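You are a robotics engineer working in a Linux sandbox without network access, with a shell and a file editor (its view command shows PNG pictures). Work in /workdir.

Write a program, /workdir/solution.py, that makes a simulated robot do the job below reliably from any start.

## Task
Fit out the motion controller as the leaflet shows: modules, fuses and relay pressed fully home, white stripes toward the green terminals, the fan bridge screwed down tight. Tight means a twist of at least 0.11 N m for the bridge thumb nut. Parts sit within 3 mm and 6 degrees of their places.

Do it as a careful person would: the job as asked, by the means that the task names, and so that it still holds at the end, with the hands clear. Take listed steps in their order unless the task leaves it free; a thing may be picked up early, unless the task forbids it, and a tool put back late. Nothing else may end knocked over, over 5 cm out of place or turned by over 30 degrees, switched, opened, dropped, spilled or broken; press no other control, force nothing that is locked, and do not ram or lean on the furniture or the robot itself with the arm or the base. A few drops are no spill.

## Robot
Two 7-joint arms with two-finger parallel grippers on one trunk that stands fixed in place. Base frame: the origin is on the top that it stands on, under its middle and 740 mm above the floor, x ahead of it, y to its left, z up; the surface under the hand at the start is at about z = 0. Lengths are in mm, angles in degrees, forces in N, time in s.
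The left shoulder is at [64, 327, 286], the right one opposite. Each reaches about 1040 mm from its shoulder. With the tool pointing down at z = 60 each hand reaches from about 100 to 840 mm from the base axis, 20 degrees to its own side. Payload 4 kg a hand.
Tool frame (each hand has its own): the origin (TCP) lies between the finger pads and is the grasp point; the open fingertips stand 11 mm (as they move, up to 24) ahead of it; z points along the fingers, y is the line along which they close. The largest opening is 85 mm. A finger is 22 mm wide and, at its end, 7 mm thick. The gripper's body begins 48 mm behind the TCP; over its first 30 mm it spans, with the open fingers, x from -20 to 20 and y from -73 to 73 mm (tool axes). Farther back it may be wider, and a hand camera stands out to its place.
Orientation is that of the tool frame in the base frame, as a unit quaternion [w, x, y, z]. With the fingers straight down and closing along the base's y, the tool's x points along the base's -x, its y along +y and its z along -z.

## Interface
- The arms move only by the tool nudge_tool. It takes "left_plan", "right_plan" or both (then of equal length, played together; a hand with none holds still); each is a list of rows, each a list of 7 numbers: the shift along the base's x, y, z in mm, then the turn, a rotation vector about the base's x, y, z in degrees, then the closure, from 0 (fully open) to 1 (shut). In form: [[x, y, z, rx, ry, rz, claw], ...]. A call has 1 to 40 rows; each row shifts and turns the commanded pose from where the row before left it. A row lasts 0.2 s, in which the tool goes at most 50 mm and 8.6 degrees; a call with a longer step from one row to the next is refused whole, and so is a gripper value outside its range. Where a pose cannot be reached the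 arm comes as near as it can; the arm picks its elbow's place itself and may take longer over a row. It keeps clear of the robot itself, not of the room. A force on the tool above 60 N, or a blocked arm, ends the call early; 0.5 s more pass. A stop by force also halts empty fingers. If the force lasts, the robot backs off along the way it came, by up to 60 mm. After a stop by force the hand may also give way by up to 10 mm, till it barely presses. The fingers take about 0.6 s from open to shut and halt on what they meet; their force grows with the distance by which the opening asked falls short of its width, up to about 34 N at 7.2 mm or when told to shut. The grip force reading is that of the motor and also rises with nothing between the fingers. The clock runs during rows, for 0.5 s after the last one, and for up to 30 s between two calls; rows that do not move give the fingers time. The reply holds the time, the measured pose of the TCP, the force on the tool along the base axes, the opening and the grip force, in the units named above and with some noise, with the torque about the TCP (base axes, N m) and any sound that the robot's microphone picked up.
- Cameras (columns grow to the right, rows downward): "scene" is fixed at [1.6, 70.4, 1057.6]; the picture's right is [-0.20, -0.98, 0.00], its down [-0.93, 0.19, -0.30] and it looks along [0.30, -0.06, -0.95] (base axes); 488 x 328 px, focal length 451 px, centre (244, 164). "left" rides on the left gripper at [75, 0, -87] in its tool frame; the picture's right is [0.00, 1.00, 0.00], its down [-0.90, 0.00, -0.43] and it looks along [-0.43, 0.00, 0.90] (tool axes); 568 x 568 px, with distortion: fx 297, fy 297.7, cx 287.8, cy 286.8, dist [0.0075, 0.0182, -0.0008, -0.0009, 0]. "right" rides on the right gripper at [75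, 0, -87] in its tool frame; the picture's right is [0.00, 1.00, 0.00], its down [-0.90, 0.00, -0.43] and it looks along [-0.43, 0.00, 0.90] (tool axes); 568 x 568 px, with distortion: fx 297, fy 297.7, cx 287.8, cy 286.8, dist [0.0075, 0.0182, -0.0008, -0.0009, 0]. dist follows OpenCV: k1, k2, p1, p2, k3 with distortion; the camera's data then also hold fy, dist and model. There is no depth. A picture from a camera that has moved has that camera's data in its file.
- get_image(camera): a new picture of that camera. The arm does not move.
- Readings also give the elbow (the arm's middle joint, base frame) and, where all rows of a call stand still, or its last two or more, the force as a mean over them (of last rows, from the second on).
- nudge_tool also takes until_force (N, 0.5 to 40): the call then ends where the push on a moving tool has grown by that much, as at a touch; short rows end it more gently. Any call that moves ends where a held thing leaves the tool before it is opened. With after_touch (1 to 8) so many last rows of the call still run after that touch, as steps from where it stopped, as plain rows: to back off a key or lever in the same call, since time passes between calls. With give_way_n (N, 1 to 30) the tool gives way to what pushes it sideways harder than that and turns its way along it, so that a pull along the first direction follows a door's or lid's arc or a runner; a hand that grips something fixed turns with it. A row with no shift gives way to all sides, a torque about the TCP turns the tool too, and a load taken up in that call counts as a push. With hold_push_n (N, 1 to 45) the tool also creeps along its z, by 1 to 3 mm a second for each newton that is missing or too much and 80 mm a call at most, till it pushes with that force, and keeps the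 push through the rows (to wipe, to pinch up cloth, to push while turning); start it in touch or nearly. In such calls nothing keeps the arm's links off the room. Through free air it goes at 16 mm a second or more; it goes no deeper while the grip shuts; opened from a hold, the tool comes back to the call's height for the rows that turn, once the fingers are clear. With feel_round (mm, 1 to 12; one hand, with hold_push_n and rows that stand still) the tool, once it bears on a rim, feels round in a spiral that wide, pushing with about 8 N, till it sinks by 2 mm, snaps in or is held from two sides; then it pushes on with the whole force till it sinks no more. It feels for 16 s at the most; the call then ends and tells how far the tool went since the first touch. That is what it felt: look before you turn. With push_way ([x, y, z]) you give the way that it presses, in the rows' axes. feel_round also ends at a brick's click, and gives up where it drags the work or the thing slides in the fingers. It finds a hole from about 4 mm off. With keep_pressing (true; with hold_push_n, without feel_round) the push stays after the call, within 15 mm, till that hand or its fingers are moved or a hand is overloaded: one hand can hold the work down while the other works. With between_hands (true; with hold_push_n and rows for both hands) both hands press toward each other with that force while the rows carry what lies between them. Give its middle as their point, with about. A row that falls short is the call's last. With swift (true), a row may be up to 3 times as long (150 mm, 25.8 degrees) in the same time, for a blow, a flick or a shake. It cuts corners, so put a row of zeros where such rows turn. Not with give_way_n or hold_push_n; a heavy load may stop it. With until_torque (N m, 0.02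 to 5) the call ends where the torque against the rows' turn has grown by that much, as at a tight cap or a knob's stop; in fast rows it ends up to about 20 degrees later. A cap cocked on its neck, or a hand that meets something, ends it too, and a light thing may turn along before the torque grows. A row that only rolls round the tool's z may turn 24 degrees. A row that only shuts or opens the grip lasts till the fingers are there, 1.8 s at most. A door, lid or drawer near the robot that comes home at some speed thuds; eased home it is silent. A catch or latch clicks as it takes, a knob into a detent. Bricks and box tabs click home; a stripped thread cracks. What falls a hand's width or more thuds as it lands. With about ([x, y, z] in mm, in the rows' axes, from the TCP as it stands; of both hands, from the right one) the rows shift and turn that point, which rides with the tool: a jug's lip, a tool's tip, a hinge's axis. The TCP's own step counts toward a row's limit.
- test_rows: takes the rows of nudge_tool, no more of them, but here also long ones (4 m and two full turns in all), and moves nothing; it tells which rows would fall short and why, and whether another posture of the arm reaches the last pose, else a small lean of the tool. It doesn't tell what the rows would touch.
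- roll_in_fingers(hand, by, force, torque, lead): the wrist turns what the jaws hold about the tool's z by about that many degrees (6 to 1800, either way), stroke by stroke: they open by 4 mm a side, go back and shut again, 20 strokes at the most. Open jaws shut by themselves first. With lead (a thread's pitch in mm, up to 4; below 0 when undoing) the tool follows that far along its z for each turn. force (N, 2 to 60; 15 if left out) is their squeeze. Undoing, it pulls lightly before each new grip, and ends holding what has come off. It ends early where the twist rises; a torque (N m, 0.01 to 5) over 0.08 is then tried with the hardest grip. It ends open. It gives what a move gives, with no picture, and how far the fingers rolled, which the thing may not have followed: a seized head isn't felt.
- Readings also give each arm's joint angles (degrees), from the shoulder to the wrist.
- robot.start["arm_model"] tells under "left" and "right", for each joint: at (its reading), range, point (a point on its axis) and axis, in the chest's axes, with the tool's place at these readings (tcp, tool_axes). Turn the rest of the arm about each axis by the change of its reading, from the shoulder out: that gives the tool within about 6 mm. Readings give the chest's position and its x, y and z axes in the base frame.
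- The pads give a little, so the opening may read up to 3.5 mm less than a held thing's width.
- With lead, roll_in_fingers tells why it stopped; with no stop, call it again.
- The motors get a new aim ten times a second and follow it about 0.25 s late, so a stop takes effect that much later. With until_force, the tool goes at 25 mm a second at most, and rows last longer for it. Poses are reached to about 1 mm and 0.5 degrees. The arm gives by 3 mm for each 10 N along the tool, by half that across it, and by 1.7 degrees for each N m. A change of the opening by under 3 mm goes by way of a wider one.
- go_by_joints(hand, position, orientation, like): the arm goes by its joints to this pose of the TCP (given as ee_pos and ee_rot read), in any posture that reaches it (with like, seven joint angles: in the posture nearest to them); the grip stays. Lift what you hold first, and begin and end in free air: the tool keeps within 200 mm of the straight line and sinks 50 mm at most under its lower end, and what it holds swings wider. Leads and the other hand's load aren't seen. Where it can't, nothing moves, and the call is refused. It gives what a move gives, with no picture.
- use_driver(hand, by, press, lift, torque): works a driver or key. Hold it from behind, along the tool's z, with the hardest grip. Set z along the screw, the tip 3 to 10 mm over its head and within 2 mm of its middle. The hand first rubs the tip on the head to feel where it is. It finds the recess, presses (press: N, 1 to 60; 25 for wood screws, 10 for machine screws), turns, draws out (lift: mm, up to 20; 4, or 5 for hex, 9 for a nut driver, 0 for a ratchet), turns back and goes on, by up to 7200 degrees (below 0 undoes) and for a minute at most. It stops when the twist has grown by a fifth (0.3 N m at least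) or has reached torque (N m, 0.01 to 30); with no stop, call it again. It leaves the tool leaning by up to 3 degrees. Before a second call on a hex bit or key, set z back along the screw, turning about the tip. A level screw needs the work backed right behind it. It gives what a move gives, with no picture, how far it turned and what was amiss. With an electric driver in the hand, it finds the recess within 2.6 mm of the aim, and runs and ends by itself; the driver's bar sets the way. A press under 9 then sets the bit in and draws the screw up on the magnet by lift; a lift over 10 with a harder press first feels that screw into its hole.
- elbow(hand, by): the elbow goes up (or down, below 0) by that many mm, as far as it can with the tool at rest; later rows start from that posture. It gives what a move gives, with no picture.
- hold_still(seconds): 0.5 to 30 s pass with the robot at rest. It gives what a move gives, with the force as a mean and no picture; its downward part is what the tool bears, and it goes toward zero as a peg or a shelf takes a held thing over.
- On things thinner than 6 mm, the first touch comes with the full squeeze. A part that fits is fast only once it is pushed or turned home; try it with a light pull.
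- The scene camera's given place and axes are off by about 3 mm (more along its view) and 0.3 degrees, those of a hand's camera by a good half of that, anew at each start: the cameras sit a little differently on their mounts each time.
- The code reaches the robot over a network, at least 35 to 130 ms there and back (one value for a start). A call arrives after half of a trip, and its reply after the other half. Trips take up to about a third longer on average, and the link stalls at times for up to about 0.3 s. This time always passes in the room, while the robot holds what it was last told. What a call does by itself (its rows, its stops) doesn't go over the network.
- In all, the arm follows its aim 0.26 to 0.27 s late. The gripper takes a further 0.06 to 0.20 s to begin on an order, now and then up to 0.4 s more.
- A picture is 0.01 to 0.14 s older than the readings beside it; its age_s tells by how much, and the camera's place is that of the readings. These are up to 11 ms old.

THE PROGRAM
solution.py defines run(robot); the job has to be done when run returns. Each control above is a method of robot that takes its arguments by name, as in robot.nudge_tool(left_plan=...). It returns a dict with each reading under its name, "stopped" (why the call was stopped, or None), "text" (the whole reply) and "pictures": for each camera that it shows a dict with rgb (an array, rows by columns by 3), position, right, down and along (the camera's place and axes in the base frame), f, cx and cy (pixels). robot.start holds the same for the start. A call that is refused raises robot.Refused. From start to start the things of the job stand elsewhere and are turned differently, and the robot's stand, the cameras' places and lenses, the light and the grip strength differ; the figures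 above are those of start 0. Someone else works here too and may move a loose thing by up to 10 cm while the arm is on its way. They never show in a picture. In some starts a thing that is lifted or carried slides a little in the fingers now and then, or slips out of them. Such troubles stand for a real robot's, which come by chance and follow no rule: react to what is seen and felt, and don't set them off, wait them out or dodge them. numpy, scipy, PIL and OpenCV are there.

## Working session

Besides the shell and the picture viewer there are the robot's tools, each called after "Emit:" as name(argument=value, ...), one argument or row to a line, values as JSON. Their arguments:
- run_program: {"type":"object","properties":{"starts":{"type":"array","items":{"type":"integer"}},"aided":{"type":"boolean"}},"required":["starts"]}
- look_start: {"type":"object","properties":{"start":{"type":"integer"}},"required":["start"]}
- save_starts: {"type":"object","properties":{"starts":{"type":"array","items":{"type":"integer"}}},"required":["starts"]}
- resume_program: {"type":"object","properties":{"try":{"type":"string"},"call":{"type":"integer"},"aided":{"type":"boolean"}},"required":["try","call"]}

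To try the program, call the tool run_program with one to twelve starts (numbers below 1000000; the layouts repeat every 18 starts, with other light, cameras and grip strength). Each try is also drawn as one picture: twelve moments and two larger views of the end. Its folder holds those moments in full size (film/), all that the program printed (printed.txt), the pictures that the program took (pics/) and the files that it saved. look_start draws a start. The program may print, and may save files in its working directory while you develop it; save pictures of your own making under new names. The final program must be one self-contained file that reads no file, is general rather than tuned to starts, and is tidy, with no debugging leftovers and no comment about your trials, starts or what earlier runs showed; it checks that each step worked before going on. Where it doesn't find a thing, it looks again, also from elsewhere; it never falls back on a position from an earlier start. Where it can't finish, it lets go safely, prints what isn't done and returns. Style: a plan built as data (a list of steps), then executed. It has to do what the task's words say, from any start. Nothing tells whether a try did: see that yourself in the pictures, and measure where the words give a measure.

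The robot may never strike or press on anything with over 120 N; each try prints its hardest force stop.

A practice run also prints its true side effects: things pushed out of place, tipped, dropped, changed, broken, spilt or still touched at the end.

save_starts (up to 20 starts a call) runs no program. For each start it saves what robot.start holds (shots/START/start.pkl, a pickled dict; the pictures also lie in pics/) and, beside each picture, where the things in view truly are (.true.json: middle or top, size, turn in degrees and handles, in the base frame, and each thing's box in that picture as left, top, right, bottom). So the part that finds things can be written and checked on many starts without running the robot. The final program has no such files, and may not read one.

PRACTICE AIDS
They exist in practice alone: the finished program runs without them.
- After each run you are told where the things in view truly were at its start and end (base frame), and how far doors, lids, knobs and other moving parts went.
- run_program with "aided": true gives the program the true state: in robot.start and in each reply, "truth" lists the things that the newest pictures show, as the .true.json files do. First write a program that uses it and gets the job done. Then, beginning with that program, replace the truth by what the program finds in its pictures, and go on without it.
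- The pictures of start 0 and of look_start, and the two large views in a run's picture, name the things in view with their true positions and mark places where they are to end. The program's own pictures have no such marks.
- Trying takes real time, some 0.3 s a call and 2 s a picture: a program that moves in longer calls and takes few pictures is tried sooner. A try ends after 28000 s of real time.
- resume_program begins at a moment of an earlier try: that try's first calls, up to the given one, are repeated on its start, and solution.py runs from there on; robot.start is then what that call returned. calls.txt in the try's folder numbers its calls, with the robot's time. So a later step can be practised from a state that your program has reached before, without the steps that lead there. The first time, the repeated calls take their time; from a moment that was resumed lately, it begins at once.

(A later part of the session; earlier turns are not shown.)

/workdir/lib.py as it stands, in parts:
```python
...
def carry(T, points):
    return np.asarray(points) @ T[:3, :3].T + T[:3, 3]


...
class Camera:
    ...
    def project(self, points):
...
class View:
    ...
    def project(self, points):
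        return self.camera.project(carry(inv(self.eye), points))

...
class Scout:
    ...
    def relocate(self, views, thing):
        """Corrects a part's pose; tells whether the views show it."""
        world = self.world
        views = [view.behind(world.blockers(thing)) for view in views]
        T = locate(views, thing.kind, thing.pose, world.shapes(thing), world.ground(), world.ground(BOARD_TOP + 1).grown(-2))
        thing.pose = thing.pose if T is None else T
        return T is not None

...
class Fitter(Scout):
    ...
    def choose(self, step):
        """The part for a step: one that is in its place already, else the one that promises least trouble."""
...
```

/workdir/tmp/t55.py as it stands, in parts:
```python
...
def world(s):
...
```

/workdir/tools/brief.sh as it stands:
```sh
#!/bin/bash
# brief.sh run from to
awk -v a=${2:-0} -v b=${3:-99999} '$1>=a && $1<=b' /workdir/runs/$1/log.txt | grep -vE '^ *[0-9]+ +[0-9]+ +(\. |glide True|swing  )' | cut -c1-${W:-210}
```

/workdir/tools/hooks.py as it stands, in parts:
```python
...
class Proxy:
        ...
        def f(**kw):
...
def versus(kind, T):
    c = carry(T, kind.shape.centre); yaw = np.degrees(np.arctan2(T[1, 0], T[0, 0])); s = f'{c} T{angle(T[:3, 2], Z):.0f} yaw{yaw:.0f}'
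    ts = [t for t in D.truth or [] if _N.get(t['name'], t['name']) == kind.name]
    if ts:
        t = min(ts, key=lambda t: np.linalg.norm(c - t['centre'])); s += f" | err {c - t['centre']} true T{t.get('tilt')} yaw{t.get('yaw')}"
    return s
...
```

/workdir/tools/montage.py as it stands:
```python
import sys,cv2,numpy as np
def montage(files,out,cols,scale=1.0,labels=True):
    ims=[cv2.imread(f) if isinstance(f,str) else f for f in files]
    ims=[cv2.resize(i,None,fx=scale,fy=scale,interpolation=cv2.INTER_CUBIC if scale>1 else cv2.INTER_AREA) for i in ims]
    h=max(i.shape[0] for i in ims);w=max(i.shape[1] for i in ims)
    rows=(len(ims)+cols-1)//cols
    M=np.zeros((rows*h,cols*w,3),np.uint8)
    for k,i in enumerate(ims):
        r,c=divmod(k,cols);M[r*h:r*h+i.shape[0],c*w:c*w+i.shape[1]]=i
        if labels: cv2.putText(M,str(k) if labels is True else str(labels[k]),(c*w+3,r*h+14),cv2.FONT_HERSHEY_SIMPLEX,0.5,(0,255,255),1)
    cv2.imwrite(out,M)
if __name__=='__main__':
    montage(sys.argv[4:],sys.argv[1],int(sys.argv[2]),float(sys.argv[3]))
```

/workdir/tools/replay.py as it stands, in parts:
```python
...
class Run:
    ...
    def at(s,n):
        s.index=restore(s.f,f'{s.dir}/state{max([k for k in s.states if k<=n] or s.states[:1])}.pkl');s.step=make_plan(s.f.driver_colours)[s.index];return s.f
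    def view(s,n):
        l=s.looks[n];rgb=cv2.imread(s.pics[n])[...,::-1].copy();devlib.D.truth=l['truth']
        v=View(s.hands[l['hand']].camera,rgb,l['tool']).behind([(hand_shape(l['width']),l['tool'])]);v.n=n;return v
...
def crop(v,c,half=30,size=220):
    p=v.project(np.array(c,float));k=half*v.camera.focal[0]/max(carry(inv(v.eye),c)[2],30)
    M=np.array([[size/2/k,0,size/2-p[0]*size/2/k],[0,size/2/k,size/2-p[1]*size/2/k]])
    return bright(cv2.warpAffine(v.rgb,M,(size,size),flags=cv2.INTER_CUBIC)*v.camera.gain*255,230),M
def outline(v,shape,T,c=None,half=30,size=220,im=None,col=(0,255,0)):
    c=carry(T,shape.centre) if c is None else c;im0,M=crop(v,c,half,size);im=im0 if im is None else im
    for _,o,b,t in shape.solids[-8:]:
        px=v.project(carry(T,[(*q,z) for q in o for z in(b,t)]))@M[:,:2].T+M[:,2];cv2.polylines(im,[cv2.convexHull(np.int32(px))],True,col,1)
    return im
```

```bash
cd /workdir; for f in runs/01[467]_*/log.txt; do awk -v f=$f '/=====/{s=$4" "$5} /lowered/ && (s~/bridge/){printf "%s ", substr($0,index($0,"[")); n++} /in hand/ && (s~/bridge/){printf "{%s} ", substr($0,index($0,"err"),22)} END{if(n)print f}' $f; done; echo; for f in runs/017_*/log.txt; do awk -v f=$f '/=====/{s=$4" "$5} /lowered/ && (s~/spacer/){printf "%s ", substr($0,index($0,"[")); n++} END{if(n)print f}' $f; done; echo;  for f in runs/017_*/log.txt; do awk -v f=$f '/=====/{s=$4" "$5} /lowered/ && (s~/nut/){printf "%s ", substr($0,index($0,"[")); n++} END{if(n)print f}' $f; done
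```

```text
{err [0.6 0.3 0.3] true} [0.4 0.4 0.2] runs/014_start17/log.txt
{err [-0.1 -0.1 -0.5] t} [ 0.4 -0.3  3.6] [0.  2.4 0.2] runs/016_start0/log.txt
{err [-0.2  0.2 -0.6] t} [-0.8 -0.2  4.3] [-0.6  0.3 -0. ] runs/016_start13/log.txt
{err [-0.1 -0.1 -0.4] t} [ 0.3  1.4 16. ] [ 0.3  0.1 -0.5] runs/016_start16/log.txt
{err [-0.1 -0.6  0.4] t} [-1.   0.2 16.2] [ 0.2 -1.7  0.2] runs/016_start2/log.txt
{err [ 0.2 -0.6 -0.2] t} [0.4 0.1 0.6] runs/016_start6/log.txt
{err [-0.1  0.3 -0.7] t} [ 0.5 -0.  15.3] [-0.  -0.1 -1. ] runs/016_start9/log.txt
{err [-0.4 -0.5 -0.5] t} [ 0.2 -0.4  0.1] runs/017_start19/log.txt
{err [-0.5  0.4 -0.1] t} {err [ 0.2 -0.5  0.2] t} [-0.5 -0.7  4.2] [ 0.6 -1.4 -0.4] runs/017_start20/log.txt
{err [-0.5 -0.1 -0.1] t} {err [ 0.5 -0.6  0.4] t} [-0.3 -0.6  4.8] [-0.1  1.   0.1] runs/017_start22/log.txt
{err [ 0.1 -0.4 -0.5] t} [-0.1 -0.7  0.2] runs/017_start23/log.txt
{err [-0.1  0.5  0.1] t} [0.1 0.  0.6] [ 0.4 -0.5  0.3] runs/017_start25/log.txt
{err [ 0.3  0.3 -0.4] t} [-0.4  0.4  3.7] [ 3.3 -0.2 -0.4] runs/017_start27/log.txt
{err [-0.1  0.2 -0. ] t} [ 0.7 -0.5  8.3] [-0.3 -0.4  4.1] [-1.7  0.9  3.5] [-3.8  2.   3.1] {err [-0.2 -0.  -0.4] t} [-0.3  0.  16.1] [ 2.6 -1.8  8.1] [ 2.  -3.9 -0.1] [0.5 0.6 0.1] runs/017_start29/log.txt
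{err [ 1.1  0.2 -3.7] t} {err [ 0.8 -0.1 -3.4] t} [0.7 0.9 0.7] runs/017_start30/log.txt
{err [-0.4 -0.1 -0.8] t} [-0.2 -0.8  4. ] [ 0.8 -3.6 -0.9] [ 0.6  2.1 -0.4] runs/017_start34/log.txt
{err [-0.6 -0.7 -1.1] t} [0.3 0.1 4. ] [ 2.   0.6 -0.7] runs/017_start35/log.txt

[ 0.   0.7 34.4] [ 1.1  0.8 -0. ] [-0.3  0.2 34.9] [-1.1 -0.6 -1.2] runs/017_start19/log.txt
[-0.7 -1.2 46.4] [-0.1  1.1 33.8] [ 0.2  0.3 -0.6] [ 0.4 -0.6  0.5] runs/017_start20/log.txt
[-0.4 -0.1 34.5] [-0.2  0.2  0.8] [-0.9  0.1 34.5] [0.2 0.5 0.7] runs/017_start22/log.txt
[-0.5  0.3 33.6] [ 0.   0.  -0.6] [-0.1  0.6 34.9] [-0.7  0.5  0.7] runs/017_start23/log.txt
[ 0.6 -0.2 34.5] [-0.4 -0.2  0.4] [ 0.5 -0.3  0.3] runs/017_start25/log.txt
[0.5 0.4 0.3] [-0.1  0.2  0.2] runs/017_start27/log.txt
[-0.1 -0.8  0.4] [ 0.3 -0.5  0.4] runs/017_start29/log.txt
[-0.3  0.9 35.5] [ 0.4 -0.3  1.5] [-1.2  2.   1.1] [ 0.7 -0.2 35. ] [ 0.7 -1.   0.9] runs/017_start30/log.txt
[-0.2  0.2 34.6] [-0.3 -0.4  0.4] [-0.7  0.4 34.3] [-0.4 -0.2  0.2] runs/017_start34/log.txt
[-0.3 -0.1  1.5] [-0.8 -1.8  1. ] [ 0.2 -0.1 33.8] [-1.6 -0.9 -0.5] runs/017_start35/log.txt

[ 0.1 -0.3  4.9] [0.2 0.9 5.2] runs/017_start19/log.txt
[ 0.3 -0.2  4.9] [-0.1 -0.3  5.1] runs/017_start20/log.txt
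[-0.5  0.1  5.2] [-0.2 -0.3  5.2] runs/017_start22/log.txt
[-0.6 -0.2 11.7] [0.3 0.  4.7] [ 1.6 -1.  12.2] [-0.3  0.4  4.9] runs/017_start23/log.txt
[0.5 0.2 5.1] [-0.6 -0.5  5.2] runs/017_start25/log.txt
[0.7 0.1 4.8] [-0.8  1.6 12.3] [0.4 0.5 4.8] runs/017_start27/log.txt
[-0.1 -0.   5. ] [0.1 0.5 4.9] runs/017_start29/log.txt
[ 0.1 -0.1  4.8] [0.3 0.2 5.2] runs/017_start35/log.txt
```

```bash
cd /workdir; for p in "20 370 384" "20 535 547" "20 615 631" "35 505 526"; do set -- $p; tools/brief.sh 017_start$1 $2 $3 | grep -E "locate|leg "; done; grep -h -B4 "not seen to be home" runs/017_*/log.txt | grep -E "seen [a-z]+ [a-zN\[]|release" | grep -v controller | cut -c1-150;  grep -h -A30 "not seen to be home" runs/017_*/log.txt | grep locate | cut -c1-150
```

```text
 375    712 locate yellow fuse q2.2 a0.00 [224.    2.2   2.5] T87 yaw-161 | err [ 0.   0.2 -0.5] true T87 yaw-162.0 2s
 375    712 leg right to [273.2 296.1   2. ] c79+3 tilts 7,7 w14-21 o23.1 grasp [ -0.  -23.9   8.3] 8s
 535   1018 locate relay q1.0 a0.00 [425.4 289.3  11.7] T90 yaw-151 | err [ 4.4 -1.7 -0.3] true T90 yaw119.0 6s
 535   1018 leg left to [420. 291.   0.] c55+11 tilts 50,40 w19-26 o31.8 grasp [-13.1   0.   30.8] 1s
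 621   1190 locate relay q1.3 a0.00 [422.9 289.3  11.9] T90 yaw31 | err [ 4.9 -1.7 -0.1] true T90 yaw120.0 5s
 621   1190 leg left to [420. 291.   0.] c51+11 tilts 40,50 w19-26 o31.8 grasp [ -0.  -13.8  26.7] 1s
 514    888 locate yellow fuse q2.2 a0.00 [408.2 184.5  10.5] T87 yaw-65 | err [ 0.2 -0.5 -0.5] true T87 yaw115.0 6s
 514    888 leg left to [434.8 382.8   2. ] c5+0 tilts 0,0 w1-24 o29.9 grasp [  0.3 -22.1  11.4] 4s
 292    557 seen purple driver [ 0.2  0.   1.7 -0.7  0.5  1.1] q1.8 a0.00
 292    557 FAIL in advance : it is not seen to be home
 663   1114 seen spacer [ 0.  -0.  -2.1  0.   0.1  0.1] q-0.7 a0.86
 663   1114 FAIL in advance : it is not seen to be home
 829   1488 seen fan bridge [ 0.8 -0.5 -3.2 -0.1  0.   0. ] q1.0 a0.00
 829   1488 FAIL in advance : it is not seen to be home
1236   2288 seen processor [-0.5 -0.4  2.5 -0.8 -1.7  0.1] q2.1 a0.00
1236   2288 FAIL in advance : it is not seen to be home
 930   1634 seen spacer [-0.   0.1 -1.8 -0.4 -0.7 -0.5] q0.5 a0.84
 930   1634 FAIL in advance : it is not seen to be home
 304    580 locate purple driver q2.0 a0.00 [ 366.5 -213.2   25.5] T0 yaw-90 | err [0.5 0.8 0.5] true T2 yaw-90.0 6s
 316    604 locate blue fuse q2.4 a0.00 [434.3 -88.2   2.5] T87 yaw-51 | err [ 0.3 -0.2 -0.5] true T87 yaw-52.0 2s
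 675   1127 locate spacer q0.6 a0.81 [333.2  74.4  26.6] T0 yaw7 | err [ 0.2  0.4 -0.4] true T0 yaw42.0 2s
 687   1145 locate spacer q2.3 a0.00 [ 320.6 -209.7   23. ] T0 yaw117 | err [-0.4 -0.7  0. ] true T0 yaw-101.0 2s
 841   1503 locate fan bridge q0.7 a0.88 [ 365.2 -100.1   48.2] T0 yaw-89 | err [ 0.2 -0.1 -1.8] true T0 yaw-89.0 3s
 853   1519 locate thumb nut q2.0 a0.00 [ 405.4 -316.3   16.1] T179 yaw-102 | err [-1.6  0.7  0.1] true T0 yaw-153.0 4s
1248   2301 locate processor q1.9 a0.00 [201.2 114.2  24.3] T1 yaw-148 | err [0.2 0.2 0.3] true T1 yaw-148.0 8s
1260   2322 locate spacer q2.5 a0.00 [378.3  -5.9  15. ] T0 yaw24 | err [ 0.3  0.1 -0. ] true T0 yaw-99.0 1s
 942   1650 locate spacer q0.7 a0.84 [367.   46.5  26.6] T0 yaw178 | err [-0.  -0.5 -0.4] true T0 yaw-67.0 2s
 954   1667 locate spacer q2.5 a0.00 [ 470.  -205.9   15. ] T0 yaw-8 | err [-0.   0.1 -0. ] true T0 yaw-42.0 2s
 954   1667 locate thumb nut q2.2 a0.00 [ 435.  -195.    15.6] T0 yaw151 | err [-0.  -0.  -0.4] true T0 yaw25.0 4s
```

```bash
cd /workdir; cat > tmp/t59.py <<'EOF'
import sys;sys.path.insert(0,'/workdir/tools')
from replay import *
ims=[]
def lines(v,shape,T,c,half,size,im,col):
    _,M=crop(v,c,half,size)
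    for _,o,b,t in shape.solids:
        px=v.project(carry(T,[(*q,t) for q in o]))@M[:,:2].T+M[:,2];cv2.polylines(im,[np.int32(px)],True,col,1)
for a in sys.argv[1:]:
    name,n=a.split(':');n=int(n);r=Run('017_start'+name);f=r.at(n-1)
    views=[r.view(k) for k in [k for k in sorted(r.looks) if k<=n][-3:]]
    t=f.choose(r.step);ok=f.relocate(views,t);print(a,ok,versus(t.kind,t.pose))
    for v in views:
        im=outline(v,t.kind.shape,t.pose,half=45,size=330)
        for o in f.world.things:
            if o.kind.flat and np.linalg.norm(o.centre-t.centre)<200: lines(v,o.kind.shape,o.pose,t.centre,45,330,im,(255,0,0))
        ims.append(im)
montage(ims,'tmp/m.png',3,1)
EOF
OMP_NUM_THREADS=1 python tmp/t59.py 35:514 20:375 20:535
```

```text
35:514 True [408.16 184.45  10.53] T87 yaw-65 | err [ 0.16 -0.55 -0.47] true T87 yaw115.0
20:375 True [224.01   2.18   2.53] T87 yaw-161 | err [ 0.01  0.18 -0.47] true T87 yaw-162.0
20:535 True [425.39 289.28  11.68] T90 yaw-151 | err [ 4.39 -1.72 -0.32] true T90 yaw119.0
```

View /workdir/tmp/m.png

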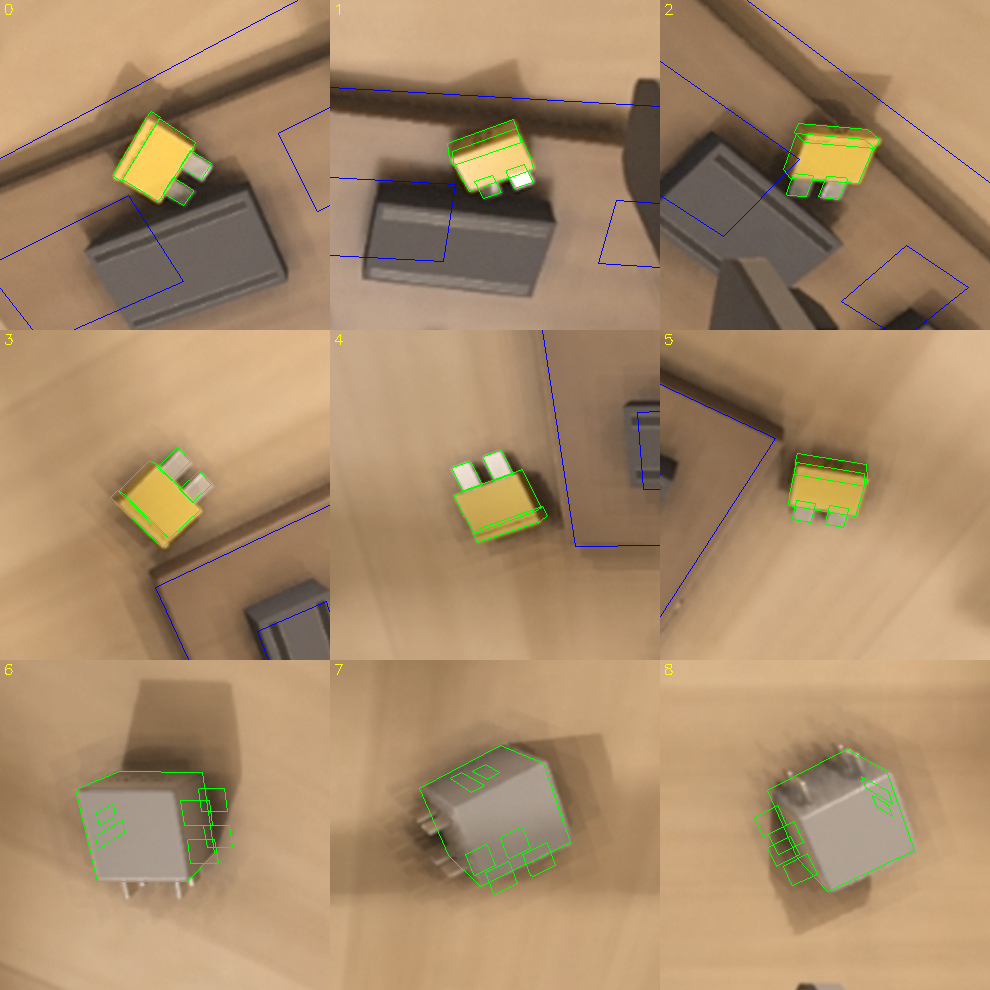

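```bash
cd /workdir && wc -l src/*.py && cat src/a_geometry.py src/b_arms.py src/c_shapes.py
```

```text
   106 src/a_geometry.py
   183 src/b_arms.py
   240 src/c_shapes.py
   254 src/d_vision.py
   343 src/e_finding.py
   121 src/f_world.py
   222 src/g_routes.py
   187 src/h_hands.py
   152 src/i_looking.py
   215 src/j_handling.py
    93 src/k_plan.py
  2116 total
"""Fits out the motion controller: drivers, relay, fuses, modules, spacers, fan bridge and thumb nuts.

Lengths are in mm, angles in degrees, forces in N. Poses are 4 x 4 matrices.
"""
import contextlib
import copy
import itertools
from collections.abc import Callable
from dataclasses import dataclass, field, replace
from functools import cache, cached_property

import cv2
import numpy as np
from scipy.spatial import ConvexHull
from scipy.spatial.transform import Rotation

cv2.setNumThreads(1)
HANDS = ("left", "right")
X, Y, Z = np.eye(3)


class Failed(Exception):
    """A step did not work out; the message tells what was seen or felt."""


class Lost(Failed):
    """A thing is not where it was last seen."""


# ---------------------------------------------------------------- geometry

def unit(v):
    return v / np.linalg.norm(v, axis=-1, keepdims=True)


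def pose(place=(0, 0, 0), axes=np.eye(3)):
    T = np.eye(4)
    T[:3, :3], T[:3, 3] = axes, place
    return T


def shift(x=0.0, y=0.0, z=0.0):
    return pose((x, y, z))


def turn(axis, degrees=1.0):
    return pose(axes=cv2.Rodrigues(np.radians(degrees) * np.asarray(axis, float))[0])


def inv(T):
    return pose(-T[:3, :3].T @ T[:3, 3], T[:3, :3].T)


def carry(T, points):
    return np.asarray(points) @ T[:3, :3].T + T[:3, 3]


def turned_about(T, point, rotvec):
    return shift(*point) @ turn(rotvec) @ shift(*-np.asarray(point)) @ T


def rotvec(axes):
    return Rotation.from_matrix(axes).as_rotvec(degrees=True)


def angle(a, b):
    return np.degrees(np.arccos(np.clip(np.dot(unit(a), unit(b)), -1, 1)))


def gap(A, B):
    """Distance and angle between two poses."""
    cosine = (np.trace(A[:3, :3].T @ B[:3, :3]) - 1) / 2
    return np.linalg.norm(A[:3, 3] - B[:3, 3]), np.degrees(np.arccos(np.clip(cosine, -1, 1)))


def swing(a, b):
    """The shortest turn from direction a to direction b, as a rotation vector."""
    axis = np.cross(a, b)
    return axis / (np.linalg.norm(axis) + 1e-12) * angle(a, b)


def arc(start, end, long_way):
    """Poses 12 mm or 2.7 degrees apart on the straight line from start to end, spinning about the vertical the short or long way."""
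    change = end[:3, :3] @ start[:3, :3].T
    spin = np.degrees(np.arctan2(change[1, 0] - change[0, 1], change[0, 0] + change[1, 1]))
    lean = rotvec(turn(Z, -spin)[:3, :3] @ change)
    spin -= 360 * long_way * np.sign(spin)
    way = end[:3, 3] - start[:3, 3]
    count = int(max(np.linalg.norm(way) / 12, np.hypot(spin, np.linalg.norm(lean)) / 2.7)) + 2
    return [pose(start[:3, 3] + share * way, (turn(Z, share * spin) @ turn(lean, share) @ start)[:3, :3])
            for share in np.linspace(0, 1, count)]


def every(count, path):
    """The end of a path and every so many poses on the way there."""
    return [*path[count:-1:count], path[-1]]


def box_points(low, high, step):
    """Points on the faces of a box."""
    ticks = [np.linspace(a, b, max(2, int(np.ceil((b - a) / step)) + 1)) for a, b in zip(low, high)]
    grid = np.stack(np.meshgrid(*ticks, indexing="ij"), -1).reshape(-1, 3)
    return grid[((grid == low) | (grid == high)).any(1)]


DOWN = turn(Y, 180)


# ---------------------------------------------------------------- arms and what they must keep clear of

FULL_OPENING = 85.0
NO_LOAD = np.zeros((1, 3))
BEYOND = 150


def tip_reach(opening):
    """How far the fingertips stand ahead of the TCP."""
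    return float(np.interp(opening, (0, 10, 20, 30, 40, 60, 85), (24.2, 24.3, 24.0, 23.4, 22.4, 18.8, 11.0)))


def finger_boxes(opening):
    """Pads, finger backs and knuckles in the tool frame, as (low corner, high corner)."""
    tip, half = tip_reach(opening), opening / 2
    boxes = []
    for width, thick, back, front in ((11, 7.5, 18, 0), (11, 14, 38, 18), (18, 32, 62, 38)):
        boxes.append(((-width, half, tip - back), (width, half + thick, tip - front)))
        boxes.append(((-width, -half - thick, tip - back), (width, -half, tip - front)))
    return boxes


BODY_BOXES = (((-20, -73, -78), (20, 73, -40)), ((-42, -60, -140), (42, 60, -78)), ((40, -25, -125), (100, 25, -78)))
BODY_POINTS = np.vstack([box_points(*box, 12) for box in BODY_BOXES] + [box_points((-48, -48, -360), (48, 48, -140), 24)])


@cache
def finger_points(opening):
    return np.vstack([box_points(*box, 4 if k < 4 else 6) for k, box in enumerate(finger_boxes(opening))])


class Relief:
    """Height of whatever stands on the table, on a grid of 1 mm."""

    CORNER, SIZE = np.array([-150, -850]), (1000, 1700)

    def __init__(self, heights=None):
        self.heights = np.zeros(self.SIZE, np.float32) if heights is None else heights

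    def add(self, shape, T, below=np.inf):
        """Raises the outline of each of the shape's solids, or of those that end below a height, to its top."""
        for _, outline, *levels in (solid for solid in shape.solids if solid[3] < below):
            points = carry(T, [(*corner, level) for corner in outline for level in levels])
            hull = cv2.convexHull(np.round(points[:, 1::-1] - self.CORNER[::-1]).astype(np.int32))
            col, row, cols, rows = np.maximum(cv2.boundingRect(hull), 0)
            patch = self.heights[row:row + rows, col:col + cols]
            if patch.size:
                mask = cv2.fillConvexPoly(np.zeros(patch.shape, np.uint8), np.int32(hull - (col, row)), 1)
                np.maximum(patch, mask * np.float32(points[:, 2].max()), out=patch)

    def grown(self, margin):
        grow = cv2.dilate if margin > 0 else cv2.erode
        return Relief(grow(self.heights, np.ones((2 * abs(margin) + 1,) * 2, np.uint8)))

    def under(self, points):
        cells = np.clip(np.rint(points[..., :2] - self.CORNER).astype(int), 0, np.subtract(self.SIZE, 1))
        return self.heights[cells[..., 0], cells[..., 1]]

    def clearance(self, points):
        return np.min(points[..., 2] - self.under(points), -1)


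class Room:
    """What a hand keeps clear of: closely with its fingers, more widely with its body."""

    def __init__(self, relief, margin=2):
        self.tight, self.wide = relief.grown(margin), relief.grown(4 * margin)

    def cost(self, T, opening):
        """Grows as the hand comes near to things; infinite where it does not fit."""
        body = self.wide.clearance(carry(T, BODY_POINTS))
        fits = body > 4 and self.tight.clearance(carry(T, finger_points(round(opening)))) > 0
        return 120 / body if fits else np.inf

    def headroom(self, T, load=NO_LOAD, floor=0):
        """The least height of the open hand and its load over what is under them, or over the floor."""
        points = carry(T, np.vstack([BODY_POINTS, finger_points(0)[::3], finger_points(85)[::3], load]))
        return min(self.wide.clearance(points), points[:, 2].min() - floor)

    def lifts(self, path, load):
        """How far each pose of a path must be raised to pass over what is known, and over any part that may lie there."""
        lacks = np.array([15 - self.headroom(T, load, 35) for T in path])
        apart = np.abs(np.arange(len(path))[:, None] - np.arange(len(path)))
        return np.maximum((lacks - 7 * np.maximum(apart - 2, 0)).max(1), 0)


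class Arm:
    """Kinematics of one arm, taken as a ball shoulder, an elbow and a ball wrist."""

    SWIVELS, AXES = np.radians(np.arange(-60, 61, 10))[:, None], np.array([Z, Y, Z, Y, Z, Y, Z])

    def __init__(self, model, chest):
        self.limits = np.array(model["range"])
        points, axes = np.array(model["point"]) + chest, unit(np.array(model["axis"]))
        T, upright_points, upright_axes = np.eye(4), [], []
        for point, axis, reading in zip(points, axes, model["at"]):
            upright_points.append(carry(T, point))
            upright_axes.append(T[:3, :3] @ axis)
            T = T @ turned_about(np.eye(4), point, -reading * axis)
        tool = T @ pose(np.array(model["tcp"]) + chest, np.array(model["tool_axes"]).T)
        self.signs = np.sign(np.sum(upright_axes, 1))
        self.shoulder = np.append(upright_points[0][:2], upright_points[1][2])
        self.upper, self.fore, self.hand = np.diff([upright_points[k][2] for k in (1, 3, 5)] + [tool[2, 3]])
        self.flange = np.round(tool[:3, :3])

    def links(self, joints):
        """For rows of joint angles: the axes of the links, and their far ends. Link 2 ends at the elbow, 3 at the wrist."""
        turns = Rotation.from_rotvec(((joints * self.signs)[..., None] * self.AXES).reshape(-1, 3), degrees=True).as_matrix()
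        axes = np.stack(list(itertools.accumulate(turns.reshape(-1, 7, 3, 3).swapaxes(0, 1), np.matmul)), 1)
        lengths = np.array([0, 0, self.upper, self.fore, 0, 0, self.hand])
        return axes, self.shoulder + np.cumsum(axes[..., 2] * lengths[:, None], 1)

    def tools(self, joints):
        axes, ends = self.links(joints)
        return [pose(end, R @ self.flange) for R, end in zip(axes[:, 6], ends[:, 6])]

    def apart(self, ends):
        """The room that the forearm has beside the robot's mast, the other shoulder and what is on the table."""
        elbow, wrist = ends[:, 2], ends[:, 3]
        forearm = elbow + np.arange(5)[:, None, None] / 4 * (wrist - elbow)
        return np.min([np.hypot(forearm[..., 0], forearm[..., 1]).min(0) - 110, elbow[:, 2] - 250,
                       np.hypot(*(wrist[:, :2] - self.shoulder[:2] * (1, -1)).T) - 150], 0)

    def strains(self, joints, ends):
        """How awkward postures are: BEYOND at the end of a joint's range, and more than that where the forearm has no room."""
        room = np.minimum(joints - self.limits[:, 0], self.limits[:, 1] - joints) * (1, 1, 1, 4, 1, 1, 1)
        apart, elbow, wrist = self.apart(ends), ends[:, 2] - self.shoulder, ends[:, 3] - self.shoulder
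        room = np.min([room.min(1), 145 - np.abs(joints[:, 4]), apart / 3], 0)
        aside = np.abs(elbow[:, 0] * wrist[:, 1] - elbow[:, 1] * wrist[:, 0]) / np.hypot(wrist[:, 0], wrist[:, 1])
        strain = 2 * np.maximum(25 - room, 0) + 0.06 * aside + np.maximum(20 - np.abs(joints[:, 5]), 0)
        return np.where(room > 6, strain + 2 * np.maximum(42 - joints[:, 3], 0), BEYOND + np.maximum(-apart, 0))

    def postures(self, T):
        """Joint angles for each swivel of the elbow and each flip of shoulder and wrist that the arm can take."""
        line = T[:3, 3] - self.hand * T[:3, 2] - self.shoulder
        length = np.linalg.norm(line)
        cosine = (length ** 2 - self.upper ** 2 - self.fore ** 2) / (2 * self.upper * self.fore)
        if not -0.81 < cosine < 0.99:
            return np.zeros((0, 7))
        bend, along = np.degrees(np.arccos(cosine)), line / length
        up = unit(Z - along * along[2])
        foot = (self.upper ** 2 - self.fore ** 2 + length ** 2) / (2 * length)
        out = np.cos(self.SWIVELS) * up + np.sin(self.SWIVELS) * np.cross(along, up)
        elbow = foot * along + np.sqrt(self.upper ** 2 - foot ** 2) * out
        hinge = unit(np.cross(elbow, line))
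        shoulder = np.stack([np.cross(hinge, unit(elbow)), hinge, unit(elbow)], 2)
        wrist = (shoulder @ turn(Y, bend)[:3, :3]).transpose(0, 2, 1) @ T[:3, :3] @ self.flange.T
        joints = np.vstack([np.c_[a, np.full(len(a), bend), b] for a in self.ball(shoulder) for b in self.ball(wrist)])
        joints = (joints * self.signs + 180) % 360 - 180
        return joints[np.all((joints > self.limits[:, 0]) & (joints < self.limits[:, 1]), 1)]

    @staticmethod
    def ball(M):
        a = np.degrees(np.c_[np.arctan2(M[:, 1, 2], M[:, 0, 2]), np.arccos(np.clip(M[:, 2, 2], -1, 1)),
                             np.arctan2(M[:, 2, 1], -M[:, 2, 0])])
        return a, a * (1, -1, 1) + (180, 0, 180)

    def follow(self, joints, poses):
        """The postures that these come to as the tool goes through the poses, and the most strain on the way.

        Like the robot, it turns the joints as little as it can.
        """
        worst, scale = np.zeros(len(joints)), 60
        for T in [*poses, None] if len(joints) else ():
            axes, ends = self.links(joints)
            worst = np.maximum(worst, self.strains(joints, ends))
            if T is not None:
                hinges = np.einsum("pkij,kj->pki", axes, self.AXES * self.signs[:, None])
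                bases = np.concatenate([ends[:, :1], ends[:, :-1]], 1)
                J = np.dstack([np.cross(hinges, ends[:, 6:] - bases) / scale, hinges])
                twist = np.cross(axes[:, 6].swapaxes(1, 2), self.flange @ T[:3, :3].T).sum(1) / 2
                error = np.c_[(T[:3, 3] - ends[:, 6]) / scale, twist][..., None]
                steps = J @ np.linalg.solve(J.swapaxes(1, 2) @ J + 2e-3 * np.eye(6), error)
                joints = np.clip(joints + np.degrees(steps[..., 0]), *self.limits.T)
        return joints, worst

    def course(self, poses):
        """The postures at the first pose from which the tool can go on through the others, and their strains."""
        first = self.postures(poses[0])
        strains = self.follow(first, poses[1:])[1]
        return first[strains < BEYOND], strains[strains < BEYOND]


# ---------------------------------------------------------------- shapes

WOOD = np.array([0.70, 0.55, 0.39])

# Usual colour beside WOOD, with the spreads of its saturation, hue and brightness (all logarithmic).
PAINTS = {
    "red": ((0.44, 0.11, 0.08), 0.24, 0.08, 0.32), "purple": ((0.24, 0.12, 0.25), 0.22, 0.06, 0.34),
    "blue": ((0.24, 0.30, 0.43), 0.14, 0.03, 0.32), "navy": ((0.17, 0.22, 0.35), 0.16, 0.03, 0.36),
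    "teal": ((0.16, 0.28, 0.25), 0.15, 0.03, 0.34), "yellow": ((0.76, 0.60, 0.22), 0.10, 0.035, 0.25),
    "brass": ((0.52, 0.34, 0.13), 0.13, 0.04, 0.32), "grey": ((0.48, 0.43, 0.37), 0.035, 0.015, 0.30),
    "white": ((0.66, 0.60, 0.52), 0.04, 0.03, 0.28), "metal": ((0.62, 0.55, 0.46), 0.06, 0.04, 0.33),
    "black": ((0.20, 0.17, 0.15), 0.055, 0.035, 0.38), "lime": ((0.31, 0.50, 0.28), 0.13, 0.04, 0.35),
    "green": ((0.18, 0.29, 0.17), 0.10, 0.035, 0.28), "print": ((0.42, 0.38, 0.33), 0.035, 0.015, 0.30),
    "hole": ((0.22, 0.14, 0.07), 0.30, 0.08, 0.60), "walnut": ((0.43, 0.31, 0.21), 0.03, 0.015, 0.17),
    "wood": (WOOD, 0.04, 0.015, 0.17), "shadow": ((0.46, 0.35, 0.23), 0.045, 0.02, 0.35),
}
PAINT_NAMES = list(PAINTS)
PAINT_COLOURS = np.array([paint[0] for paint in PAINTS.values()])


def block(paint, size_x, size_y, bottom, top, at=(0, 0)):
    return paint, np.array([(1, -1), (1, 1), (-1, 1), (-1, -1)]) * (size_x, size_y) / 2 + at, bottom, top


def rounded(paint, size_x, size_y, radius, bottom, top, at=(0, 0)):
    around = np.radians(90 * np.arange(4)[:, None] + (0, 30, 60, 90))
    middles = np.array([(1, 1), (-1, 1), (-1, -1), (1, -1)])[:, None] * (size_x / 2 - radius, size_y / 2 - radius)
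    return paint, (middles + radius * np.stack([np.cos(around), np.sin(around)], 2)).reshape(-1, 2) + at, bottom, top


def disc(paint, diameter, bottom, top, at=(0, 0), sides=16):
    around = (np.arange(sides) + 0.5) * 2 * np.pi / sides
    return paint, np.c_[np.cos(around), np.sin(around)] * diameter / (1 + np.cos(np.pi / sides)) + at, bottom, top


class Shape:
    """Convex solids (paint, outline, bottom, top), stacked along z."""

    def __init__(self, *solids):
        self.solids = solids
        corners, self.faces, normals, owners, shades = [], [], [], [], []
        for number, (paint, outline, bottom, top) in enumerate(solids):
            n, first = len(outline), len(corners)
            corners += [(*point, height) for height in (bottom, top) for point in outline]
            faces = [(first + n + np.arange(n), Z), (first + np.arange(n), -Z)]
            for i in range(n if top - bottom > 0.1 else 0):
                j = (i + 1) % n
                faces.append((first + np.array([i, j, n + j, n + i]), unit(np.cross((*(outline[j] - outline[i]), 0), Z))))
            for face, normal in faces:
                self.faces.append(face)
                normals.append(normal)
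                owners.append(number)
                shades.append((PAINT_NAMES.index(paint), bottom, top, *np.rint(normal * 1.4)))
        self.corners, self.normals, self.owners = np.array(corners, float), np.array(normals), np.array(owners)
        self.offsets = np.sum(self.normals * self.corners[[face[0] for face in self.faces]], 1)
        shades, self.shades = np.unique(shades, axis=0, return_inverse=True)
        self.paints = shades[:, 0].astype(int)
        self.levels = np.array([solid[2:] for solid in solids], float)
        self.middles = np.array([solid[1].mean(0) for solid in solids])
        self.low, self.high = self.corners.min(0), self.corners.max(0)
        self.centre, self.radius = (self.low + self.high) / 2, np.linalg.norm(self.high - self.low) / 2

    def draw(self, eye, pixels, size):
        """Number of the face (from 1) seen at each pixel, given the eye and the corners' pixels."""
        apart = np.maximum(self.levels[:, 0] - eye[2], eye[2] - self.levels[:, 1])
        order = np.lexsort((-np.linalg.norm(self.middles - eye[:2], axis=1), -apart))
        facing = np.flatnonzero(self.normals @ eye > self.offsets)
        canvas, fixed = np.zeros(size, np.uint16), np.rint(np.clip(pixels, -2e4, 2e4) * 16).astype(np.int32)
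        for face in facing[np.argsort(np.argsort(order)[self.owners[facing]], kind="stable")]:
            cv2.fillConvexPoly(canvas, fixed[self.faces[face]], int(face) + 1, 8, 4)
        return canvas

    def nearness(self, eye, rays, faces):
        """Inverse depth of the given faces along the rays; 0 where there is no face."""
        height = self.offsets - self.normals @ eye
        planes = np.vstack([np.zeros(3), self.normals / np.minimum(height, -1e-3)[:, None]])
        limit = 1 / max(np.linalg.norm(eye - self.centre) - self.radius, 10)
        return np.clip(np.sum(planes[faces] * rays, -1), 0, 1.5 * limit).astype(np.float32)


def pin_rows(pitch, count):
    return [block("metal", 0.64, 0.64, 0, 6, (side * pitch / 2, 2.54 * (k - (count - 1) / 2)))
            for side in (-1, 1) for k in range(count)]


def module_shape(paint, size, pitch, pins, *top):
    return Shape(*pin_rows(pitch, pins), block("black", pitch + 2.3, 2.54 * pins, 6, 8.5), block(paint, *size, 8.5, 10.1),
                 block("white", size[0], 3.1, 10.1, 10.3, (0, (size[1] - 3.1) / 2)), *top)


def driver_shape(paint):
    fins = [block(paint, 1.3, 12.9, 13.5, 22.1, (2.7 * k, 0)) for k in range(-2, 3)]
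    return module_shape(paint, (15.1, 20.6), 12.7, 8, block(paint, 12.1, 12.9, 10.3, 13.5), *fins)


def fuse_shape(paint):
    blades = [block("metal", 5.25, 0.8, 0, 6.5, (x, 0)) for x in (-4.63, 4.63)]
    return Shape(*blades, block(paint, 18.7, 4.7, 6.5, 17.6), block(paint, 19.1, 5.8, 17.6, 20.3))


RELAY = Shape(*[block("metal", 0.8, 6.3, 0, 7, (x, y)) for x in (-7, 7) for y in (-5.2, 5.2)], block("grey", 23.8, 23.8, 7, 30.2),
              block("print", 15.5, 3.4, 30.2, 30.25, (0, 2.65)), block("print", 9.2, 3.4, 30.2, 30.25, (0, -2.65)))
RELAY_CUBE = (0, 0, 18.6)
PROCESSOR = module_shape("navy", (25.3, 50.4), 22.86, 18, block("metal", 17, 24, 10.3, 19, (0, 1)),
                         block("metal", 8.2, 6.3, 10.3, 13.3, (0, -22)))
RADIO = module_shape("teal", (22.5, 24.8), 20.32, 8, block("metal", 17, 14, 10.3, 19.1))
SPACER = Shape(disc("hole", 5.7, -0.05, 0), disc("brass", 12, 0, 29.9), disc("hole", 5.7, 29.9, 29.95))
NUT = Shape(disc("hole", 5.4, -0.1, -0.05), disc("brass", 9, -0.05, 0.1), disc("blue", 13, 0.1, 4.4), disc("blue", 21.2, 4.4, 15.9),
            disc("brass", 8.9, 15.9, 15.95), disc("hole", 5.5, 15.95, 16))
BRIDGE = Shape(rounded("white", 204, 43.8, 9, 0, 4), *[rounded("walnut", 29.5, 19.6, 3, 4, 4.05, (x, 0)) for x in (-55, 55)],
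               *[disc("hole", 5.6, 4, 4.05, (x, 0)) for x in (-92, 92)], rounded("black", 40.6, 40.6, 4, 4.05, 14.9),
               disc("black", 37, 14.9, 14.95), disc("white", 14.2, 14.95, 15))

BOARD_TOP, SOCKET_TOP, STUD_TOP, STUD_X, STUD_Y = 11.6, 20.1, 58.0, 92.0, 28.0
AXES_X = (-64, -32, 0, 32, 64)
SOCKETS = {  # middle and size
    **{f"axis {k + 1}": ((x, 28), (18.6, 23.9)) for k, x in enumerate(AXES_X)},
    "15 A": ((-78, -14), (19.5, 6)), "20 A": ((-78, -46), (19.5, 6)), "relay": ((-36, -32), (20, 21)),
    "processor": ((14, -32), (28.6, 48.7)), "radio": ((66, -32), (25.8, 23.5)),
}
TERMINALS = [Shape(block("lime", 22, 10, BOARD_TOP, 21.6, (x, 58)),
                   *[disc("white", 3.4, 21.6, 21.7, (x + 5 * k, 58), 8) for k in (-1.5, -0.5, 0.5, 1.5)]) for x in AXES_X]
COLOUR_BARS = [Shape(block("white", 18.3, 3.7, 12.1, 12.15, (x, 8.3)), block("purple", 16.6, 2.2, 12.15, 12.2, (x, 8.3))) for x in AXES_X]
SOCKET_SHAPES = {name: Shape(block("black", *size, BOARD_TOP, SOCKET_TOP, at)) for name, (at, size) in SOCKETS.items()}
MARKS = TERMINALS + COLOUR_BARS + list(SOCKET_SHAPES.values())
STUDS = Shape(*[disc("metal", 5, BOARD_TOP, STUD_TOP, (x, STUD_Y), 8) for x in (-STUD_X, STUD_X)])
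BOARD = Shape(block("black", 204, 136, 0, 10), block("green", 200, 132, 10, BOARD_TOP),
              *[solid for shape in TERMINALS + list(SOCKET_SHAPES.values()) for solid in shape.solids])
HOLDERS = (((-34, 58), 48.7, 28.6), ((47, 58), 25.8, 23.5), ((-75.5, 0), 20, 21), ((-30, -3.5), 6, 19.5), ((21, -3.5), 19.5, 6),
           ((72.5, -4), 23.9, 18.6), *[((x, -61.5), 18.6, 23.9) for x in (-72, -24, 24.3, 72.4)])
MODULE_TRAY = Shape(block("walnut", 200, 190, 0, 8), *[block("black", *size, 8, 16.5, at) for at, *size in HOLDERS])
FAN_TRAY = Shape(block("walnut", 170, 220, 0, 8), *[block("wood", 50, 8, 8, 16, (39, y)) for y in (-74, 74)],
                 *[disc("wood", 4, 8, 20, (-45, y), 8) for y in (24, 77)])


def hand_shape(opening):
    boxes = finger_boxes(opening) + [BODY_BOXES[0]]
    return Shape(*[block("black", *np.subtract(high, low)[:2], low[2], high[2], np.add(low, high)[:2] / 2) for low, high in boxes])


def sphere(count):
    heights, around = 1 - (2 * np.arange(count) + 1) / count, np.pi * (3 - 5 ** 0.5) * np.arange(count)
    return np.c_[np.sqrt(1 - heights ** 2)[:, None] * np.c_[np.cos(around), np.sin(around)], heights]


@dataclass(eq=False)
class Kind:
    """A sort of thing."""

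    name: str
    shape: Shape
    paint: str  # the one that gives it away
    symmetry: int = 1  # the number of turns about z in which it looks alike
    tips: float = None  # height of the fingertips on it when it is fitted; any grasp will do if there is none
    reversible: bool = False  # the same at both ends
    flat: bool = False

    SIGHTS, SAMPLES = sphere(260), 160

    @cached_property
    def looks(self):
        """For each line of sight: points spread over what is seen, their paints, and the area seen."""
        shape, size, looks = self.shape, 96, []
        distance, scale = 200 + shape.radius, 44 / shape.radius
        for sight in self.SIGHTS:
            axes = turn(swing(Z, -sight))[:3, :3]
            eye = shape.centre + distance * sight
            corners = (shape.corners - eye) @ axes
            faces = shape.draw(eye, corners[:, :2] / corners[:, 2:] * distance * scale + size / 2, (size, size)).ravel()
            seen = np.argsort(faces, kind="stable")[np.sum(faces == 0):]
            chosen = seen[((np.arange(self.SAMPLES) + 0.5) * len(seen) / self.SAMPLES).astype(int)]
            rays = np.c_[(np.c_[chosen % size, chosen // size] - size / 2) / (distance * scale), np.ones(len(chosen))] @ axes.T
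            depth = np.clip(1 / (shape.nearness(eye, rays, faces[chosen]) + 1e-9), 200, distance + shape.radius)
            points = np.clip(eye + rays * depth[:, None], shape.low, shape.high) - shape.centre
            looks.append((points.astype(np.float32), shape.paints[shape.shades[faces[chosen] - 1]], len(seen) / scale ** 2))
        return [np.array(column) for column in zip(*looks)]

    @cached_property
    def balance_point(self):
        bulk = [cv2.contourArea(np.float32(outline)) * (top - bottom) for _, outline, bottom, top in self.shape.solids]
        return np.average(np.c_[self.shape.middles, self.shape.levels.mean(1)], 0, bulk)

    def steadiness(self, T):
        """The lean at which it would tip over from that pose on a level top."""
        points = carry(T, self.shape.corners) - carry(T, self.balance_point)
        height = -points[:, 2].min()
        feet = cv2.convexHull(np.float32(points[points[:, 2] < 0.12 - height, :2]))
        return np.degrees(np.arctan2(cv2.pointPolygonTest(feet, (0, 0), True), height))

    @cached_property
    def rests(self):
        """The poses in which it lies still on the table, the upright one first."""
        rests = []
        for down in [] if self.flat else sorted(ConvexHull(self.shape.corners).equations[:, :3], key=lambda down: down[2]):
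            T = self.plain(turn(swing(down + 1e-6 * X, -Z)))
            fresh = all(angle(twin[2, :3], rest[2, :3]) > 10 for twin in self.twins(T) for rest in rests)
            if fresh and self.steadiness(T) > 2.5:
                rests.append(self.stood(T, np.zeros(3)))
        return rests or [np.eye(4)]

    def stood(self, T, place):
        """The pose shifted so that its middle is over the place and its lowest corner at the place's height."""
        return shift(*place - np.append(carry(T, self.shape.centre)[:2], carry(T, self.shape.corners)[:, 2].min())) @ T

    def flipped(self, T, axis):
        return T @ turned_about(np.eye(4), self.shape.centre, 180 * axis)

    def plain(self, T):
        """The same pose, but with the right end up and, for a round thing, spun till its x is level."""
        T = self.flipped(T, X) if self.reversible and T[2, 2] < 0 else T
        return T @ turn(Z, -np.degrees(np.arctan2(T[2, 0], T[2, 1]))) if self.symmetry == ROUND else T

    def settled(self, T, level):
        """The pose on that level, upright or at rest, that is nearest to this one."""
        T = self.plain(T)
        ups = [Z] + [twin[2, :3] for rest in self.rests for twin in self.twins(rest)]
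        up = T[:3, :3] @ min(ups, key=lambda up: angle(up, T[2, :3]))
        return self.stood(turn(swing(up, Z)) @ T, np.append(carry(T, self.shape.centre)[:2], level))

    def twins(self, T):
        return [T @ turn(Z, 360 * k / self.symmetry) for k in range(self.symmetry)]


ROUND = 12
KINDS = {kind.name: kind for kind in (
    Kind("controller", BOARD, "green", flat=True),
    Kind("module tray", MODULE_TRAY, "walnut", flat=True),
    Kind("fan tray", FAN_TRAY, "walnut", flat=True),
    Kind("red driver", driver_shape("red"), "red", tips=12),
    Kind("purple driver", driver_shape("purple"), "purple", tips=12),
    Kind("relay", RELAY, "grey", tips=16),
    Kind("yellow fuse", fuse_shape("yellow"), "yellow", 2),
    Kind("blue fuse", fuse_shape("blue"), "blue", 2),
    Kind("radio", RADIO, "teal", tips=11.6),
    Kind("processor", PROCESSOR, "navy", tips=11.6),
    Kind("spacer", SPACER, "brass", ROUND, tips=17, reversible=True),
    Kind("fan bridge", BRIDGE, "white", 2, tips=5.8),
    Kind("thumb nut", NUT, "blue", ROUND, tips=6))}
```

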